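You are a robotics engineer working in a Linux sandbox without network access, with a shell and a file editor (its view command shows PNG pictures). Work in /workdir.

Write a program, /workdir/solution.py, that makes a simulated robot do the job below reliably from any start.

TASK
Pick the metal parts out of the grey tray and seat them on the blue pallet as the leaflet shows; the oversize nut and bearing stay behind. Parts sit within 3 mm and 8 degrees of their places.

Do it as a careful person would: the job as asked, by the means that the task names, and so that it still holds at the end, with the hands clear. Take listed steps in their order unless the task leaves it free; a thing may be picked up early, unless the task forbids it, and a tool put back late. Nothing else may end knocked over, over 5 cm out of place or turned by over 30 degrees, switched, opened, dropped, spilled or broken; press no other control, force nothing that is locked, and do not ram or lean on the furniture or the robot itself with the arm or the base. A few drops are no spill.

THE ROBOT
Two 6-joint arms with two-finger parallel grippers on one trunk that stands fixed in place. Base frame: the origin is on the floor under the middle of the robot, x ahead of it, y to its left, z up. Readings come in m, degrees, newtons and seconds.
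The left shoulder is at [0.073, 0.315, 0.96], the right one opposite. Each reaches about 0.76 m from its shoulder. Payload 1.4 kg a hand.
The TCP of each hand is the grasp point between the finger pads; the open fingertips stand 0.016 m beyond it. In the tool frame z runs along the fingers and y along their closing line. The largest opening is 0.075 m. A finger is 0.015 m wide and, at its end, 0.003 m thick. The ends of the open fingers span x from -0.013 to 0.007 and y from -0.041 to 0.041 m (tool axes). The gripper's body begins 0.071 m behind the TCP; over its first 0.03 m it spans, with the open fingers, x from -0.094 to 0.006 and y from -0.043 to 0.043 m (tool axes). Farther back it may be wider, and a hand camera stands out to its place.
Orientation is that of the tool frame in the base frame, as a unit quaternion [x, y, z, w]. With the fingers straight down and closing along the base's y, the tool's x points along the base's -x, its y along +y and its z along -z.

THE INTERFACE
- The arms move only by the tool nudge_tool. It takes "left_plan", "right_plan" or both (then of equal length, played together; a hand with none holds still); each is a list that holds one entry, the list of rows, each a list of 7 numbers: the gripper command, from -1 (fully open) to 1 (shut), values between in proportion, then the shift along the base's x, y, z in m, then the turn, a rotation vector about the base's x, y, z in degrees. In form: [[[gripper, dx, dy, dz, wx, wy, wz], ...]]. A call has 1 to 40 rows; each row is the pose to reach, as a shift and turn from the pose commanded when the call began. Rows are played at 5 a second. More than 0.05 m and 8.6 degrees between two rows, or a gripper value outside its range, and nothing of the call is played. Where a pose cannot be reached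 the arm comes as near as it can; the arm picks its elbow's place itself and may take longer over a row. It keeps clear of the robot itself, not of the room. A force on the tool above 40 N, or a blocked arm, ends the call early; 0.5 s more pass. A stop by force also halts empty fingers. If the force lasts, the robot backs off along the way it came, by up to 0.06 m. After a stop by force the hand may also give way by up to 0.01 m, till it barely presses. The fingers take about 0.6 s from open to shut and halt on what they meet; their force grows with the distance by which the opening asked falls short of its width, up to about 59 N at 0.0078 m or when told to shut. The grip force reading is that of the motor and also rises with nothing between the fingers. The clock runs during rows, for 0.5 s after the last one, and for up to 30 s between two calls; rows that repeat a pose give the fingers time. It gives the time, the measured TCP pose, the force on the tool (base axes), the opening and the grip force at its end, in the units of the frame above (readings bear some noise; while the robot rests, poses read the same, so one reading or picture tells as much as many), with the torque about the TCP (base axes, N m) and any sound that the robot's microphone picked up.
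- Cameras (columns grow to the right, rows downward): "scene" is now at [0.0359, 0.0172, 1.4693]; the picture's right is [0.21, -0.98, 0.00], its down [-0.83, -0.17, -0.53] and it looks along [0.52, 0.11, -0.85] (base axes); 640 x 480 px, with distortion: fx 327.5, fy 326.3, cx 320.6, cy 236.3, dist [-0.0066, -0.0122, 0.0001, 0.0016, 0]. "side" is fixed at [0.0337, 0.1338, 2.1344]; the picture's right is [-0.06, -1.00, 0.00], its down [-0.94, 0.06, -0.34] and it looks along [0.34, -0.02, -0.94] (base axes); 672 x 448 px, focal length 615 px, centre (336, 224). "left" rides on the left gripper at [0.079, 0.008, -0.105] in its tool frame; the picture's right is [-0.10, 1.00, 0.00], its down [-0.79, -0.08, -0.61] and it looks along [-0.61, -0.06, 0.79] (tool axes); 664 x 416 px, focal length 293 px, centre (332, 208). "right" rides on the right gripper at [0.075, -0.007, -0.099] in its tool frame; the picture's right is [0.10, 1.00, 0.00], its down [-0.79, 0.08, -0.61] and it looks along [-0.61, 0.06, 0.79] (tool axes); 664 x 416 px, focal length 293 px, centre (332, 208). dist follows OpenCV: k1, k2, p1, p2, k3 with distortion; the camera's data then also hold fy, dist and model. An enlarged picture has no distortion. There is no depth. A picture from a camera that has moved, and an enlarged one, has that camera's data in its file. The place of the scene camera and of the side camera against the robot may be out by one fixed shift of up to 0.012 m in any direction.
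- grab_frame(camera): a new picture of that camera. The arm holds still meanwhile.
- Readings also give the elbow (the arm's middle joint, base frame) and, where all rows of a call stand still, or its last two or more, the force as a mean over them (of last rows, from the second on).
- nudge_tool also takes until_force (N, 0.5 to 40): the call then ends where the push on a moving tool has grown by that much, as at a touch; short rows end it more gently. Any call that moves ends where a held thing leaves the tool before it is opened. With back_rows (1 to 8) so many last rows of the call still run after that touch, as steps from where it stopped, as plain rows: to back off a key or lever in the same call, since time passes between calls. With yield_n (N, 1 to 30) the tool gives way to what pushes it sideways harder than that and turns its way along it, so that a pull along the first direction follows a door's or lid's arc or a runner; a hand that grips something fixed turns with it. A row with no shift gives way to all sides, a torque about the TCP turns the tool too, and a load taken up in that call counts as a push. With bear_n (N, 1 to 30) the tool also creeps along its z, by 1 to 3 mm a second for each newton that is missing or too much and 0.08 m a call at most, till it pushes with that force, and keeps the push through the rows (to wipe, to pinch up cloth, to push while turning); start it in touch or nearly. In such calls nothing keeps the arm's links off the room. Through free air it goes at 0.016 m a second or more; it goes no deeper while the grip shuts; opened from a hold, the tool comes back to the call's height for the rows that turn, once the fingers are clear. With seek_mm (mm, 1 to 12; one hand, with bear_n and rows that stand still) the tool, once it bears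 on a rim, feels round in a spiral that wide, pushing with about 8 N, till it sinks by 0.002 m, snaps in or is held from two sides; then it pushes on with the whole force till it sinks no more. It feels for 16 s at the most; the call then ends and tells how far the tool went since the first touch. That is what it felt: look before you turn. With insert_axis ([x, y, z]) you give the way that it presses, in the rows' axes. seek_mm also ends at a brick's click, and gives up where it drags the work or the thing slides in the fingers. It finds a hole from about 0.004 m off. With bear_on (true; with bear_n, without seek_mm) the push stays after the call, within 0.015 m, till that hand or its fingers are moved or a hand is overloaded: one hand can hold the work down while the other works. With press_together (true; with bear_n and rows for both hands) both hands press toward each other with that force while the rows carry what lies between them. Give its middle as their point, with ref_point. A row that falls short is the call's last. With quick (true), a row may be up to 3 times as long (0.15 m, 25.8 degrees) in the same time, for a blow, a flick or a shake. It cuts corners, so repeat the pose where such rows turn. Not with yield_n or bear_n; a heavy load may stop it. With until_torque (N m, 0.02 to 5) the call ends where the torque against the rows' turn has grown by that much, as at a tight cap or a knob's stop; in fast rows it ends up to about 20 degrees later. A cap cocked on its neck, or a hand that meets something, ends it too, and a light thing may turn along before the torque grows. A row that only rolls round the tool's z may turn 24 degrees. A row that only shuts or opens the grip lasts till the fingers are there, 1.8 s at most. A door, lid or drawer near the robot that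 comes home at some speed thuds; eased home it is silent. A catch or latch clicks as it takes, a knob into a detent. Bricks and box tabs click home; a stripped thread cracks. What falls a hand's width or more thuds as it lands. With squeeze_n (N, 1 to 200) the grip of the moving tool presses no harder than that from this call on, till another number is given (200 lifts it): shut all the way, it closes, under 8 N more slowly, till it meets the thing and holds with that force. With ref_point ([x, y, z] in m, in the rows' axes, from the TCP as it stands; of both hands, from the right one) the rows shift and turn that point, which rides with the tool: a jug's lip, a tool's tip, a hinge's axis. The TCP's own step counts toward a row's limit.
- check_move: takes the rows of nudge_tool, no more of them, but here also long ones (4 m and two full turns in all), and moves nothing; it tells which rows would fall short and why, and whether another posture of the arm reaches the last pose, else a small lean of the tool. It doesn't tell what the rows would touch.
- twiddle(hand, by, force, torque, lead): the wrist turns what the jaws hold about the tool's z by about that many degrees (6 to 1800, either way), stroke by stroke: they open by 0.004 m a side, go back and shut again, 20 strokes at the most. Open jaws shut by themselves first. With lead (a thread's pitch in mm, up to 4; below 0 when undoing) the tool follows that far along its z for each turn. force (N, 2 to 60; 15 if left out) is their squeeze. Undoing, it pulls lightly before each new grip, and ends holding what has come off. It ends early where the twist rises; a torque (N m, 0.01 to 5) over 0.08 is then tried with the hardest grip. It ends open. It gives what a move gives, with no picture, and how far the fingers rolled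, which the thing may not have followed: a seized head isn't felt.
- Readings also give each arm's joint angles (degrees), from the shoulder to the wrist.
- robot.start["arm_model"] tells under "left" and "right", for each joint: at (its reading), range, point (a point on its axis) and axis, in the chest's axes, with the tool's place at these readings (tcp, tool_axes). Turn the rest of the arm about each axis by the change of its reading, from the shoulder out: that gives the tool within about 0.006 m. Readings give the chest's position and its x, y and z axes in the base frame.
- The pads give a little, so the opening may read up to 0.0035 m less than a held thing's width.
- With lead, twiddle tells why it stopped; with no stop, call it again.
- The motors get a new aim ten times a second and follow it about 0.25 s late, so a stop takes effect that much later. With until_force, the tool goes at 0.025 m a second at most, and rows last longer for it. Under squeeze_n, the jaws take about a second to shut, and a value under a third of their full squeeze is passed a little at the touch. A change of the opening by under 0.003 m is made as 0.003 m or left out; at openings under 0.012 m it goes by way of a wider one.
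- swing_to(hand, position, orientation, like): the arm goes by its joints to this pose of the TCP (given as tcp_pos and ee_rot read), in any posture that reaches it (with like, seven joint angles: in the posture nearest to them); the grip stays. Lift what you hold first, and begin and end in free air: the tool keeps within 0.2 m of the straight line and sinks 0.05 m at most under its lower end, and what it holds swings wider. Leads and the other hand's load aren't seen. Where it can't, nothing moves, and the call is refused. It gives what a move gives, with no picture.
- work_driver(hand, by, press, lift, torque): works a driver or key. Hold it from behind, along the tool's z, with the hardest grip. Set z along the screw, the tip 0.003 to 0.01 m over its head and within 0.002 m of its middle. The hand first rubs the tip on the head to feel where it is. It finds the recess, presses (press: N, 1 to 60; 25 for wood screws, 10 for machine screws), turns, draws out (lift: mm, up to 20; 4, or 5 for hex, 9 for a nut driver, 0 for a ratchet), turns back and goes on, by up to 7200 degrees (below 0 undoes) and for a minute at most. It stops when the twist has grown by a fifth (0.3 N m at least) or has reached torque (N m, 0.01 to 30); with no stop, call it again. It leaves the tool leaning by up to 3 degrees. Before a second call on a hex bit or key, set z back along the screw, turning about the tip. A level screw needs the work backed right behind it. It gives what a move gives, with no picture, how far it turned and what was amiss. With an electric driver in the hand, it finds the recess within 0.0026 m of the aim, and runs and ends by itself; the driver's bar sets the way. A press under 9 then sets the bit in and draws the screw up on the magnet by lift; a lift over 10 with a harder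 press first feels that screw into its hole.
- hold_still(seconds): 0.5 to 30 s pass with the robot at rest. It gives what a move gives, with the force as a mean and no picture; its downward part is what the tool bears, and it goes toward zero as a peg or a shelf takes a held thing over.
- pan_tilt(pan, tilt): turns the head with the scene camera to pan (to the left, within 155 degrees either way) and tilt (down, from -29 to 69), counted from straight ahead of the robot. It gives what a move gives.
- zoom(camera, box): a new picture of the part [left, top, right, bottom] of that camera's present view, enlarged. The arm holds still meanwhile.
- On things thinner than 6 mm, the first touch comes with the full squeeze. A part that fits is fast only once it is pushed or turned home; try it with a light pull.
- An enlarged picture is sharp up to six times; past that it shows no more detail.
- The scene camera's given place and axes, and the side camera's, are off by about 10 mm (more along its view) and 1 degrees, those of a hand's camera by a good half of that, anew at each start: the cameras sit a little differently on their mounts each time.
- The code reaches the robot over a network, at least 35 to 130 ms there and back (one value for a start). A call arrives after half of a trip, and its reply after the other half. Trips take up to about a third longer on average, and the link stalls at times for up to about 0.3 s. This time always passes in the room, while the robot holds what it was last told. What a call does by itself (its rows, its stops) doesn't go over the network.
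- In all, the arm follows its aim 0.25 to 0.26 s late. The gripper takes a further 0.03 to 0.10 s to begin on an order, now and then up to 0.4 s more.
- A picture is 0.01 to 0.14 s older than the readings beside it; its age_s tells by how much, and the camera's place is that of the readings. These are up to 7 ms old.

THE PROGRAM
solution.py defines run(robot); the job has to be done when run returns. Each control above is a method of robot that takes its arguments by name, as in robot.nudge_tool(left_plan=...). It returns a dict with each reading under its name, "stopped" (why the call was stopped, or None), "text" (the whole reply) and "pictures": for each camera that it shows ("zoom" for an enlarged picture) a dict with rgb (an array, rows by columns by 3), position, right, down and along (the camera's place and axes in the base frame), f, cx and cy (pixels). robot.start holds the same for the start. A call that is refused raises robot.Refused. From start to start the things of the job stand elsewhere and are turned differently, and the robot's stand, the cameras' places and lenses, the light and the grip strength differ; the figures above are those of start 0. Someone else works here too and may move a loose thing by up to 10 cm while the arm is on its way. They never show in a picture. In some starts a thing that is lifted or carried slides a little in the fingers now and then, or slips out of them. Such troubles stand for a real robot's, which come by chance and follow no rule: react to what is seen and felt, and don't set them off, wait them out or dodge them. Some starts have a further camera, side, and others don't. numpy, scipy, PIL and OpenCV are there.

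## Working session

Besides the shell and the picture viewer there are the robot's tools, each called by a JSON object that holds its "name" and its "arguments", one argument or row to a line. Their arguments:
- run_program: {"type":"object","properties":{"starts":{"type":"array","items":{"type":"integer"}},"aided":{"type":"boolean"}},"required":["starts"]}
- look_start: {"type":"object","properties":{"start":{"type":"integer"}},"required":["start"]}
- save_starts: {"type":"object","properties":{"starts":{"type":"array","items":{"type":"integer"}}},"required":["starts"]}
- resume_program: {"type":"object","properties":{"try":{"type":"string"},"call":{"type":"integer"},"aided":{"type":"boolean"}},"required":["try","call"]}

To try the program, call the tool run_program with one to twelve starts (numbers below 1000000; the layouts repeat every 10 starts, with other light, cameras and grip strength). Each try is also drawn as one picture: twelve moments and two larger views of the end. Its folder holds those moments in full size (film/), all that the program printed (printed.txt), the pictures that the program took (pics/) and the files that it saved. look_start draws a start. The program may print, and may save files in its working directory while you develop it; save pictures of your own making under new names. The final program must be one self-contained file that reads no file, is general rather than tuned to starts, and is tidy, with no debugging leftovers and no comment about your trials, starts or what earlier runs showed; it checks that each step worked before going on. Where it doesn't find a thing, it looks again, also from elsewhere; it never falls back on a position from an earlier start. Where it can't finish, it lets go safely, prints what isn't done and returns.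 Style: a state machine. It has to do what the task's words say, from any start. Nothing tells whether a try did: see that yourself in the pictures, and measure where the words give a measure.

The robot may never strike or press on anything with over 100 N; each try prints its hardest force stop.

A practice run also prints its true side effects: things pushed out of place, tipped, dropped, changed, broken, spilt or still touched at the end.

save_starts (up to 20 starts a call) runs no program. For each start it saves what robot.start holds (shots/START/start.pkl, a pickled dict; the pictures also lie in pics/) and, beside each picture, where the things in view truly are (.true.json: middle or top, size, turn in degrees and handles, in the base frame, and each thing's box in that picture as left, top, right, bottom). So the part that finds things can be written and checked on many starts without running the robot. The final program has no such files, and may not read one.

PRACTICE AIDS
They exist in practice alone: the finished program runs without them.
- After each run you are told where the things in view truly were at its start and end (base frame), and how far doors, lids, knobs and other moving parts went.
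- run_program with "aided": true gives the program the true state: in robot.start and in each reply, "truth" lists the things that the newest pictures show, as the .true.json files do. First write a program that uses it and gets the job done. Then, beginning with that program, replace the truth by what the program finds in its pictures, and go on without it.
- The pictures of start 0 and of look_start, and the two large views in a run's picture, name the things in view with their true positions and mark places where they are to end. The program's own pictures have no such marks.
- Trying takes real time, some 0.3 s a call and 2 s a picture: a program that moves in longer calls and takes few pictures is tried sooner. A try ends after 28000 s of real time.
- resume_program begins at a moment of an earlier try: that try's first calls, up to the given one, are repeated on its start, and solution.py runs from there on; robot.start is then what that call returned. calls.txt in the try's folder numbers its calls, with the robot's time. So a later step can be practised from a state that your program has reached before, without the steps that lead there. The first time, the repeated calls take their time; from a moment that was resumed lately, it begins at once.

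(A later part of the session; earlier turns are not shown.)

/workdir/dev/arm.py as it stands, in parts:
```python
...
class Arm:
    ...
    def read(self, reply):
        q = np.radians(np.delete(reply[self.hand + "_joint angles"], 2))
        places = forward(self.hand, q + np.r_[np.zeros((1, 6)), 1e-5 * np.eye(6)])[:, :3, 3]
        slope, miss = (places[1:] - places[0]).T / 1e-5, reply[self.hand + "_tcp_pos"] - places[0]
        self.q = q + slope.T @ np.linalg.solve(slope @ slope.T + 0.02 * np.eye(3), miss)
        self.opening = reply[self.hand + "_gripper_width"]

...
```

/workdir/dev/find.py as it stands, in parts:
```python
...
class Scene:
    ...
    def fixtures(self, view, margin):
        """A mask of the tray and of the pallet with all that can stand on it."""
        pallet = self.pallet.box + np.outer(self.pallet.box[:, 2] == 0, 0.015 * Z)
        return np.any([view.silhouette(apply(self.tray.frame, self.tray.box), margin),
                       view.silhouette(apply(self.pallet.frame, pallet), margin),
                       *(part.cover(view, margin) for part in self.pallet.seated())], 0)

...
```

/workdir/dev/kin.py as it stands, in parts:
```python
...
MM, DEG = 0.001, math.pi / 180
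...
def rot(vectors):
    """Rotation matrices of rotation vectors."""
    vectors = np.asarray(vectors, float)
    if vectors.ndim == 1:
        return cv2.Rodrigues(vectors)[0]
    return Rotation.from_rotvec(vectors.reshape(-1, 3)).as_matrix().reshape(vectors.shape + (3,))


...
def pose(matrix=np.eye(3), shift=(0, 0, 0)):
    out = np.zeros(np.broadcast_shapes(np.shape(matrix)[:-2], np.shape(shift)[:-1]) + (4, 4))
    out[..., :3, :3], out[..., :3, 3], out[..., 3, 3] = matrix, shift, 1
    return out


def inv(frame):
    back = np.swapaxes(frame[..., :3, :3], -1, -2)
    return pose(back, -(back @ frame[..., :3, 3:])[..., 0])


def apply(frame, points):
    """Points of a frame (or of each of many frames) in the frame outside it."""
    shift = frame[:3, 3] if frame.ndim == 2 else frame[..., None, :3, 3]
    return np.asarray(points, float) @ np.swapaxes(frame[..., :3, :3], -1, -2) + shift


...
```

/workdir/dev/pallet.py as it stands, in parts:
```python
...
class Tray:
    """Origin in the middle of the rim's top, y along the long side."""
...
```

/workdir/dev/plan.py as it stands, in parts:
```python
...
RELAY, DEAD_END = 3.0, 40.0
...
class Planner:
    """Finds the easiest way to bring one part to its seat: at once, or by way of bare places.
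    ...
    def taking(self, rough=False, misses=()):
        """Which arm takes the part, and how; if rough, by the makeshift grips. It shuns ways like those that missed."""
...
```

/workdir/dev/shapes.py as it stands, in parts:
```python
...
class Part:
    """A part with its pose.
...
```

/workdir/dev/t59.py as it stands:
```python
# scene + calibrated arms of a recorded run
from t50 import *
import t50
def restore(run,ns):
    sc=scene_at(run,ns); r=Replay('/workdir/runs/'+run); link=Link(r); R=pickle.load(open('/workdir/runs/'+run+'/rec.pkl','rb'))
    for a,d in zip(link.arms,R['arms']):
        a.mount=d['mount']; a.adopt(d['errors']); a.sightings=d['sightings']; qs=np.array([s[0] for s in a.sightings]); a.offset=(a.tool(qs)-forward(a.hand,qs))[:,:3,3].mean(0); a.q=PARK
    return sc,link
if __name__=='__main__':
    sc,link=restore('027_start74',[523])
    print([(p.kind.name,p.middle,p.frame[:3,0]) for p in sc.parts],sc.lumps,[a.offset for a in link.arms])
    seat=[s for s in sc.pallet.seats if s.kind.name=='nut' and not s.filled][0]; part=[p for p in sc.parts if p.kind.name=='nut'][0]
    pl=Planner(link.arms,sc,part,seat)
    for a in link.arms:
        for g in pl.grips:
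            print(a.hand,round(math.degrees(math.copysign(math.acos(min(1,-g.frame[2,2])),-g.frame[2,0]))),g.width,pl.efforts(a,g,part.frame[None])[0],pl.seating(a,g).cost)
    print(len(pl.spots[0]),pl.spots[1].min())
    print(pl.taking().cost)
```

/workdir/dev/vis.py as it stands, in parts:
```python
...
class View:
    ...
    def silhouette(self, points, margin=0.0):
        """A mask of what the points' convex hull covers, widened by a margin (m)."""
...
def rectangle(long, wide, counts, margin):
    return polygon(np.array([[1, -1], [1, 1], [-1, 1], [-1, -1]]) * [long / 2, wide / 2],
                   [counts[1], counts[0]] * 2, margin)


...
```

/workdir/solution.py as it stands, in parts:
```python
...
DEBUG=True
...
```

View /tmp/a.jpg

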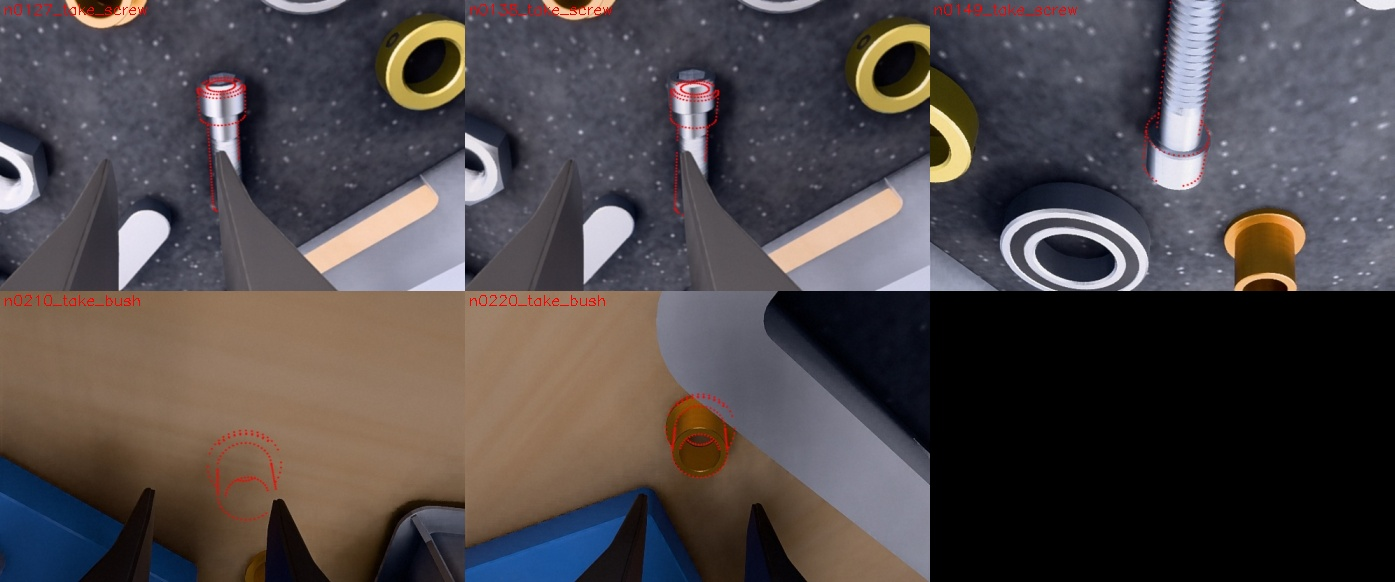

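```bash
cd /workdir/dev; cat > t66.py <<'EOF'
# planner on made-up layouts
from t59 import *
import copy
sc,link=restore(sys.argv[1],[]); rng=np.random.default_rng(int(sys.argv[2])); whole=sc.head.whole
T0=sc.tray.frame.copy(); P0=sc.pallet.frame.copy(); parts0=[(p.kind,inv(T0)@p.frame) for p in sc.parts]; top=whole.silhouette(sc.outline)&(sc.bare|sc.fixtures(whole,8*MM))
for n in range(int(sys.argv[3])):
    while True:
        tx,ty,ta=rng.uniform([.36,.0,-8],[.55,.32,10]); px,py,pa=rng.uniform([tx-.06,ty-.48,-180],[tx+.06,ty-.37,180])
        T=pose(rot(ta*DEG*Z),[tx,ty,T0[2,3]]); P=pose(rot(pa*DEG*Z),[px,py,P0[2,3]])
        loc=apply(inv(T)@P,rectangle(.26,.172,(20,20),0)[0])
        if (np.abs(loc[:,:2])-np.array(Tray.OUTER)/2).max(1).min()>.02 and .40<px<.54 and py>-.42: break
    sc.tray.frame=T; sc.pallet.frame=P; sc.parts=[Part(k,T@f,sc.foam) for k,f in parts0]
    for s in sc.pallet.seats: s.filled=False
    sc.bare=top&~sc.fixtures(whole,6*MM); out=[]
    for seat in sc.pallet.seats:
        for rough in(False,True):
            ms=[(Planner(link.arms,sc,p,seat).taking(rough),p) for p in sc.parts if p.kind is seat.kind]; m,p=min(ms,key=lambda x:x[0].cost)
            if m.cost<DEAD_END: break
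        out.append('%s%.0f'%('r'*rough,m.cost)); sc.parts.remove(p); seat.filled=True
    print('tray %.2f %.2f %.0f pallet %.2f %.2f %.0f'%(tx,ty,ta,px,py,pa),' '.join(out),flush=True)
EOF
export OMP_NUM_THREADS=1; (timeout 560 python t66.py 028_start84 1 25 > /tmp/o1 2>&1 &) ; timeout 560 python t66.py 028_start81 2 25 > /tmp/o2 2>&1; cat /tmp/o1 /tmp/o2
```

```text
028_start84 14 True 11s missing [] filled 0 []
tray 0.46 0.30 -5 pallet 0.51 -0.14 -28 5 7 4 5 1 2 4 4 1 3 3 5
tray 0.52 0.13 2 pallet 0.46 -0.27 14 7 23 4 4 3 r5 4 5 4 5 1 5
tray 0.42 0.25 -3 pallet 0.42 -0.21 -35 7 9 3 3 1 2 3 3 1 3 1 4
tray 0.54 0.23 2 pallet 0.52 -0.23 169 8 15 3 4 5 6 3 3 5 6 3 5
tray 0.46 0.04 3 pallet 0.49 -0.38 150 7 8 1 4 1 1 2 1 2 3 0 4
tray 0.47 0.08 7 pallet 0.47 -0.34 91 8 13 2 4 1 3 2 2 4 5 1 4
tray 0.39 0.26 4 pallet 0.42 -0.20 109 7 8 2 0 3 4 2 0 3 4 2 2
tray 0.40 0.03 7 pallet 0.44 -0.36 -10 7 10 0 3 0 0 0 0 1 2 0 4
tray 0.41 0.00 4 pallet 0.44 -0.39 -79 10 10 0 3 0 1 0 0 1 1 0 4
tray 0.40 0.20 6 pallet 0.46 -0.26 -6 7 7 2 4 2 4 3 4 3 4 1 4
tray 0.53 0.14 3 pallet 0.47 -0.27 151 10 22 5 6 3 r5 6 7 6 7 1 2
tray 0.52 0.28 4 pallet 0.49 -0.11 -104 7 7 5 5 1 2 2 5 0 1 2 5
tray 0.52 0.02 7 pallet 0.48 -0.42 -66 10 14 2 5 1 4 2 1 2 r3 1 5
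tray 0.49 0.06 -1 pallet 0.43 -0.39 -28 7 12 1 5 1 3 2 2 4 5 0 4
tray 0.38 0.20 -1 pallet 0.41 -0.21 -25 8 11 2 4 1 2 4 4 1 3 0 4
tray 0.52 0.20 7 pallet 0.51 -0.22 -109 9 r2 4 4 4 5 3 4 3 2 3 4
tray 0.55 0.08 -3 pallet 0.50 -0.37 95 11 13 5 5 2 r6 5 5 5 r4 1 6
tray 0.49 0.04 -1 pallet 0.48 -0.37 -16 7 12 1 5 1 3 2 2 3 5 0 5
tray 0.47 0.27 5 pallet 0.46 -0.16 -48 9 9 4 5 0 2 5 19 0 1 2 6
tray 0.49 0.16 -7 pallet 0.49 -0.30 -132 9 9 3 4 3 5 3 4 3 4 1 4
tray 0.46 0.25 -3 pallet 0.49 -0.17 -126 7 7 3 3 4 4 3 3 2 2 2 4
tray 0.40 0.13 -4 pallet 0.44 -0.31 171 8 8 1 3 1 1 2 2 2 3 0 4
tray 0.48 0.22 1 pallet 0.46 -0.21 159 8 9 3 2 4 4 3 2 4 4 1 1
tray 0.43 0.24 -8 pallet 0.42 -0.20 -8 9 9 2 3 1 2 3 3 2 3 1 4
tray 0.52 0.23 3 pallet 0.50 -0.16 -90 8 9 5 5 2 2 4 r0 1 1 3 6
028_start81 14 True 11s missing [] filled 0 []
tray 0.40 0.02 -3 pallet 0.41 -0.40 -126 9 8 0 3 0 0 0 0 1 1 0 4
tray 0.44 0.21 -0 pallet 0.46 -0.16 66 7 8 1 1 3 4 2 2 3 4 1 5
tray 0.43 0.06 -2 pallet 0.44 -0.32 99 7 8 1 3 0 1 1 1 2 2 0 4
tray 0.42 0.30 0 pallet 0.44 -0.17 -142 7 7 3 3 3 3 3 3 2 1 3 4
tray 0.40 0.28 4 pallet 0.44 -0.13 -34 8 9 2 4 0 1 2 4 0 1 1 4
tray 0.46 0.19 8 pallet 0.45 -0.19 41 7 7 2 2 2 4 3 4 3 3 1 5
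tray 0.52 0.16 4 pallet 0.50 -0.26 -102 7 11 4 4 3 r3 3 3 3 5 1 4
tray 0.43 0.31 3 pallet 0.47 -0.12 -109 7 7 3 3 1 2 2 3 0 1 1 4
tray 0.50 0.18 3 pallet 0.50 -0.19 -98 7 8 4 4 4 5 3 3 2 3 1 4
tray 0.49 0.18 -7 pallet 0.47 -0.20 102 7 7 2 1 3 5 3 2 3 4 1 4
tray 0.36 0.09 -8 pallet 0.40 -0.37 -159 7 8 0 3 0 0 1 1 2 2 0 4
tray 0.55 0.14 -2 pallet 0.49 -0.29 -48 7 11 4 6 3 r5 4 4 3 5 1 5
tray 0.48 0.09 8 pallet 0.53 -0.38 -105 7 9 2 4 1 4 3 2 3 4 1 4
tray 0.47 0.25 -7 pallet 0.43 -0.18 61 7 7 1 1 3 4 2 2 3 4 2 4
```

```bash
cd /workdir/dev; cat > final.sh <<'EOF'
#!/bin/bash
cd /workdir/dev; cat kin.py vis.py shapes.py pallet.py arm.py find.py plan.py job.py | grep -v '^ *if DEBUG' > final.py; python -m py_compile final.py && python lint.py final.py && [ "$1" = install ] && cp final.py ../solution.py; wc -l final.py
EOF
chmod +x final.sh; cat > lint.py <<'EOF'
import ast,sys,re,collections,builtins
src=open(sys.argv[1]).read(); T=ast.parse(src); L=src.split('\n')
loads=collections.Counter(n.id for n in ast.walk(T) if isinstance(n,ast.Name) and isinstance(n.ctx,ast.Load))
attrs=collections.Counter(n.attr for n in ast.walk(T) if isinstance(n,ast.Attribute) and isinstance(n.ctx,ast.Load))
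stores={n.id for n in ast.walk(T) if isinstance(n,ast.Name) and isinstance(n.ctx,ast.Store)}|{n.arg for n in ast.walk(T) if isinstance(n,ast.arg)}|{n.name for n in ast.walk(T) if isinstance(n,(ast.FunctionDef,ast.ClassDef))}|{(a.asname or a.name) for n in ast.walk(T) if isinstance(n,(ast.Import,ast.ImportFrom)) for a in n.names}|{n.name for n in ast.walk(T) if isinstance(n,ast.ExceptHandler)}
print('undefined',[n for n in loads if n not in stores and not hasattr(builtins,n)])
print('unused',[n for n in stores if not loads[n] and not attrs[n] and not n.startswith('_')])
print('unused attrs',{n.attr for n in ast.walk(T) if isinstance(n,ast.Attribute) and isinstance(n.ctx,ast.Store) and not attrs[n.attr]})
for f in ast.walk(T):
    if isinstance(f,ast.FunctionDef):
        ld={n.id for n in ast.walk(f) if isinstance(n,ast.Name) and isinstance(n.ctx,ast.Load)}
        st={n.id for n in ast.walk(f) if isinstance(n,ast.Name) and isinstance(n.ctx,ast.Store)}|{a.arg for a in f.args.args}
        u=[n for n in st-ld if n not in('_','self')]
        if u: print(f.name,f.lineno,u)
print('long',[i+1 for i,l in enumerate(L) if len(l)>120])
EOF
./final.sh; sed -n '1,/^class Kind/p' shapes.py
```

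```text
undefined []
2131 final.py

# ---------------------------------------------------------------- the parts' shapes

MARCH = np.cumsum(np.linspace(0.3, 3.2, 34)) * MM


class Solid:
    """A part in its own frame: z is up when it is seated, the origin is the middle of its foot."""

    def unhidden(self, edges, eye):
        index = np.flatnonzero(edges.seen)
        points = edges.points[index]
        ray = points[:, None] + unit(eye - points)[:, None] * MARCH[:, None]
        edges.seen = edges.seen.copy()
        edges.seen[index] = ~self.contains(ray).any(1)
        return edges


class Turned(Solid):
    """A solid of revolution; profile is its section (radius, height in mm), counter-clockwise."""

    def __init__(self, profile, marks=(), plain=(), count=40):
        self.profile = np.array(profile, float) * MM
        self.marks, self.plain, self.count = marks, plain, count
        self.radius, self.height = self.profile.max(0)
        rings = [circle(radius, 16)[0] + height * Z for radius, height in self.profile]
        self.hull, self.pieces = np.vstack(rings), [np.vstack(pair) for pair in zip(rings, rings[1:])]
        section = np.zeros((int(self.height * 1e4) + 3, int(self.radius * 1e4) + 3), np.uint8)
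        cv2.fillPoly(section, [np.round(self.profile * 1e4).astype(np.int32) + [0, 1]], 1)
        self.section = cv2.erode(section, np.ones((3, 3), np.uint8)).astype(bool)

    def contains(self, points):
        rows = np.clip(points[..., 2] * 1e4 + 1.5, 0, self.section.shape[0] - 1).astype(int)
        columns = np.minimum(np.hypot(points[..., 0], points[..., 1]) * 1e4 + 0.5, self.section.shape[1] - 1)
        return self.section[rows, columns.astype(int)]

    def edges(self, eye):
        edges = Edges()
        runs = np.roll(self.profile, -1, 0) - self.profile
        _, out = circle(1, self.count)
        along = np.cross(Z, out)
        for i, (radius, height) in enumerate(self.profile):
            if radius > 0 and i not in self.plain:
                points = radius * out + height * Z
                faces = [facing(points, run[1] * out - run[0] * Z, eye) for run in (runs[i - 1], runs[i])]
                widths = [face * np.linalg.norm(run) for face, run in zip(faces, (runs[i - 1], runs[i]))]
                outline = faces[0] * faces[1] < 0
                edges.add(points, along, out, ANY, (outline & (np.maximum(*faces) > 0.08))
                          | (np.minimum(*widths) > 0.35 * MM), np.where(outline, 1.0, 0.6))
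            if abs(runs[i][0]) < 1e-7 and runs[i][1] > 4 * MM:
                points, side = flanks(eye, radius, height + MM, height + runs[i][1] - MM, int(runs[i][1] / MM / 1.5))
                edges.add(points, Z, side, ANY, math.hypot(eye[0], eye[1]) > 2 * radius)
        for radius, height, look in self.marks:
            edges.add((radius * out + height * Z) * MM, along, out, look, True, 1.5)
        return self.unhidden(edges.done(), eye)

    def gleam(self, eye, up):
        """For one that lies on its side: the points that mirror the room above, and points just outside its outline."""
        inner, outer = [], []
        _, out = circle(1, 36)
        for (radius, low), (other, high) in zip(self.profile, self.profile[1:]):
            if radius == other and high > low + 0.5 * MM:
                toward = unit(eye - (low + high) / 2 * Z)
                shows = out[(out @ toward > 0.3) & (2 * (out @ toward) * (out @ up) - toward @ up > 0.25)]
                heights = np.linspace(low, high, int((high - low) / MM / 2) + 2)[:, None, None] * Z
                inner.append((radius * shows + heights).reshape(-1, 3))
                outer.append(flanks(eye, radius + 1.5 * MM, low, high, len(heights))[0])
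        return np.vstack(inner), np.vstack(outer)


class Key(Solid):
    def __init__(self, *sizes):
        self.length, self.width, self.height, self.chamfer = np.array(sizes) * MM
        self.radius = self.length / 2
        self.hull = np.vstack([stadium(self.length, self.width, 6)[0] + z * Z for z in (0, self.height)])
        self.pieces = [self.hull]

    def contains(self, points):
        beyond = np.maximum(np.abs(points[..., 0]) - (self.length - self.width) / 2, 0)
        depth = self.width / 2 - np.hypot(beyond, points[..., 1])
        level = self.height / 2 - np.abs(points[..., 2] - self.height / 2)
        return (np.minimum(depth, level) > 1e-4) & (depth + level > self.chamfer + 1e-4)

    def edges(self, eye):
        edges = Edges()
        rim, out = stadium(self.length, self.width, 18)
        along, c = np.cross(Z, out), self.chamfer
        for up, level in ((Z, self.height * Z), (-Z, 0 * Z)):
            flat, wall = facing(rim + level, up, eye), facing(rim + level, out, eye)
            edges.add(rim + level - c * out, along, out, ANY, flat > 0.08)
            edges.add(rim + level - c * up, along, out, ANY, (wall > 0.08) & (flat < 0.08))
        for end in (-1, 1):
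            middle = end * X * (self.length - self.width) / 2
            points, side = flanks(eye - middle, self.width / 2, 2 * MM, self.height - 2 * MM, 6)
            edges.add(points + middle, Z, side, ANY, side[:, 0] * end > 0)
        return self.unhidden(edges.done(), eye)


class Nut(Solid):
    def __init__(self, flats, height, face, slope, mouth, bore):
        self.flats, self.height, self.face, self.mouth, self.bore = np.array([flats, height, face, mouth, bore]) * MM
        self.slope = slope
        self.radius = self.flats / math.sqrt(3)
        self.normals = circle(1, 6)[1]
        self.hull = np.vstack([hexagon(self.flats, 2, 0)[0] + z * Z for z in (0, self.height)])
        self.pieces = [self.hull]

    def contains(self, points):
        radius = np.hypot(points[..., 0], points[..., 1])
        level = self.height / 2 - np.abs(points[..., 2] - self.height / 2) - 1e-4
        cut = np.maximum(np.maximum((radius - self.face) * self.slope, self.mouth - radius), 0)
        return ((points @ self.normals.T).max(-1) < self.flats / 2 - 1e-4) & (radius > self.bore) & (level > cut)

    def edges(self, eye):
        edges = Edges()
        rim, out = hexagon(self.flats, 9, 0.8 * MM)
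        drop = np.maximum(np.linalg.norm(rim, axis=1, keepdims=True) - self.face, 0) * self.slope
        mouth, radial = circle(self.mouth, 32)
        for up, level in ((Z, self.height * Z), (-Z, 0 * Z)):
            edges.add(rim + level - drop * up, np.cross(Z, out), out, ANY)
            edges.add(mouth + level, np.cross(Z, radial), radial, ANY, (eye - level) @ up > 0, 0.6)
        for turn in np.arange(6) * math.pi / 3:
            side = rot(turn * Z) @ X
            points = side * self.radius + np.linspace(2.5 * MM, self.height - 2.5 * MM, 6)[:, None] * Z
            walls = [facing(points, rot(k * math.pi / 6 * Z) @ side, eye) for k in (-1, 1)]
            edges.add(points, Z, side, ANY, np.maximum(*walls) > 0.1, np.where(walls[0] * walls[1] < 0, 1.0, 0.4))
        return self.unhidden(edges.done(), eye)


def ring(bore, radius, height, inner, outer):
    """The section of a ring with these chamfers."""
    return [(bore + inner, 0), (radius - outer, 0), (radius, outer), (radius, height - outer), (radius - outer, height),
            (bore + inner, height), (bore, height - inner), (bore, inner)]


class Kind:Traceback (most recent call last):
  File "/workdir/dev/lint.py", line 7, in <module>
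    print('unused',[n for n in stores if not loads[n] and not attrs[n] and not n.startswith('_')])
                                                                               ^^^^^^^^^^^^
AttributeError: 'NoneType' object has no attribute 'startswith'
```

```bash
cd /workdir/dev; sed -i "s/for n in stores if not loads/for n in stores if n and not loads/" lint.py; ./final.sh; awk 'length>120{print FILENAME":"FNR": "$0}' kin.py vis.py shapes.py pallet.py arm.py find.py plan.py job.py | grep -v DEBUG
```

```text
undefined []
unused ['cKDTree']
unused attrs set()
long [364, 609, 640, 641, 939, 1172, 1268, 1319, 1328, 1378, 1404, 1405, 1410, 1441, 1542, 1553, 1590, 1601, 1609, 1693, 1720, 1722, 1746, 1834, 1838, 1852, 1871, 1872, 1942, 2020, 2111, 2120]
2131 final.py
vis.py:194:     boost = np.where(edges.look[index, None, None] == ANY, (levels.max(-1, keepdims=True) / levels) ** (1 - 1 / GAMMA), 1)
shapes.py:139:     count: how many of it the kit has. rests: the tips about its x (degrees) at which it lies still, the usual one first.
shapes.py:170:                               (10.7, 26), (5.65, 26), (5, 25.35)], plain=(3, 4)), [0, 90, 127, 180], holds=[(0, 22, 17)]),
shapes.py:171:     Kind("bearing", 1, Turned(ring(10, 23.5, 14, 0.85, 1), marks=[(13.95, 14, BLUE_IN), (19.95, 14, BLUE_OUT)]), [0, 90],
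arm.py:122:         hidden = met & (z < TIP[2] + margin) & (np.abs(y) > half - margin) & (np.abs(y) < half + finger_thickness(z) + margin)
find.py:55:     """Rough poses of the pallet, from the largest blue patches; without a height, their size tells how far off they are."""
find.py:151:                 means.append(cv2.remap(blurred, pixels, None, cv2.INTER_LINEAR).sum(1) / len(points) if pixels.size else 0)
find.py:203:     """The best score for a patch of the picture, and the part that has it: as it usually rests, else otherwise, else aslant."""
find.py:212:     """A level face that parts can rest on; region(view) masks the face, foreign(view, region) what has not its colour."""
find.py:263:                     self.foam.height, self.deck.height = self.tray.frame[2, 3] - Tray.DEPTH, self.table.height + Pallet.HEIGHT
find.py:290:         found, wanted = (apply(frame, shape.hull[shape.hull[:, 2] > shape.height - 1.5 * MM]) for frame in (fit.frame, part.frame))
find.py:291:         off, top = length(view.pixels(found) - view.pixels(wanted)).max() / view.scale(part.middle), view.silhouette(wanted)
find.py:297:         return [self.pallet, self.tray, *self.pallet.seated(), *(part for part in self.parts if part.kind.name != "screw")]
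find.py:328:         return view.silhouette(self.outline - 0.015 * unit(self.outline - self.outline.mean(0))) & ~self.fixtures(view, 3 * MM)
plan.py:30:         self.places = grid(*(np.arange(count) for count in self.SHAPE)).reshape(*self.SHAPE, 2) * self.CELL + self.CORNER
plan.py:41:                 self.paint(apply(pallet.frame, seat.middle + circle(seat.pin[0], 12)[0]), scene.deck.height + seat.pin[1])
plan.py:78:     """The stops of the lowest way to these readings that keeps the tool's points clear, and the share of room it lacks."""
plan.py:89:         routes.append((rise + 100 * lack ** 2, [b for a, b in zip(stops, stops[1:]) if np.abs(b - a).max() > 0.3 * DEG], lack))
plan.py:97:     yaw, pitch, roll, far, across, below = dice.uniform([-1.9, -0.3, -0.5, 0.2, -0.35, -0.5], [1.9, 0.3, 0.5, 0.4, 0.35, -0.1],
plan.py:181:         self.arms, self.scene, self.part, self.seat, self.dice, self.away_from = arms, scene, part, seat, dice, away_from
plan.py:208:         """Poses of the part at this tip on the bare places that the arms reach, and costs for being near the table's edge."""
plan.py:210:         free = cv2.erode(relief.bare, disc(0.02 / relief.CELL)).astype(bool) & (relief.widened[..., 4] < relief.heights + MM)
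plan.py:234:         """Where to let go of a roughly held part: so near to its usual rest that it settles that way, or else turned round."""
job.py:55:             self.planner = Planner(self.arms, self.scene, self.held, self.planner.seat, self.dice, self.planner.away_from)
job.py:59:         """The tray or the pallet was not seen: looks again, then from other head poses, for which the arms learn anew."""
job.py:73:             things = sorted((self.scene.tray, self.scene.pallet), key=lambda thing: length(thing.frame[:3, 3] - shoulder(arm.hand)))
job.py:92:         for candidates, rough in itertools.product((astray, [part for part in parts if part not in astray]), (False, True)):
job.py:93:             planners = [Planner(self.arms, self.scene, part, seat, self.tries[seat] > 2 and self.dice) for part in candidates]
job.py:168:         """Carries the part to over its seat or, if this grip does not get it there, to over a bare place or its old one."""
job.py:250:         """The part has left the fingers: lifts them before they open. The next survey tells whether it fell into its seat."""
job.py:344:         """Finds the held part in the hand's camera; between the pads it can only have slid, or turned about their line."""
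job.py:353:         frames = [tool @ pose(rot(turn * Y), PAD + slides) @ pose(shift=-PAD) @ inv(grip.frame) for turn in span(12 * DEG, 4 * DEG)]
```

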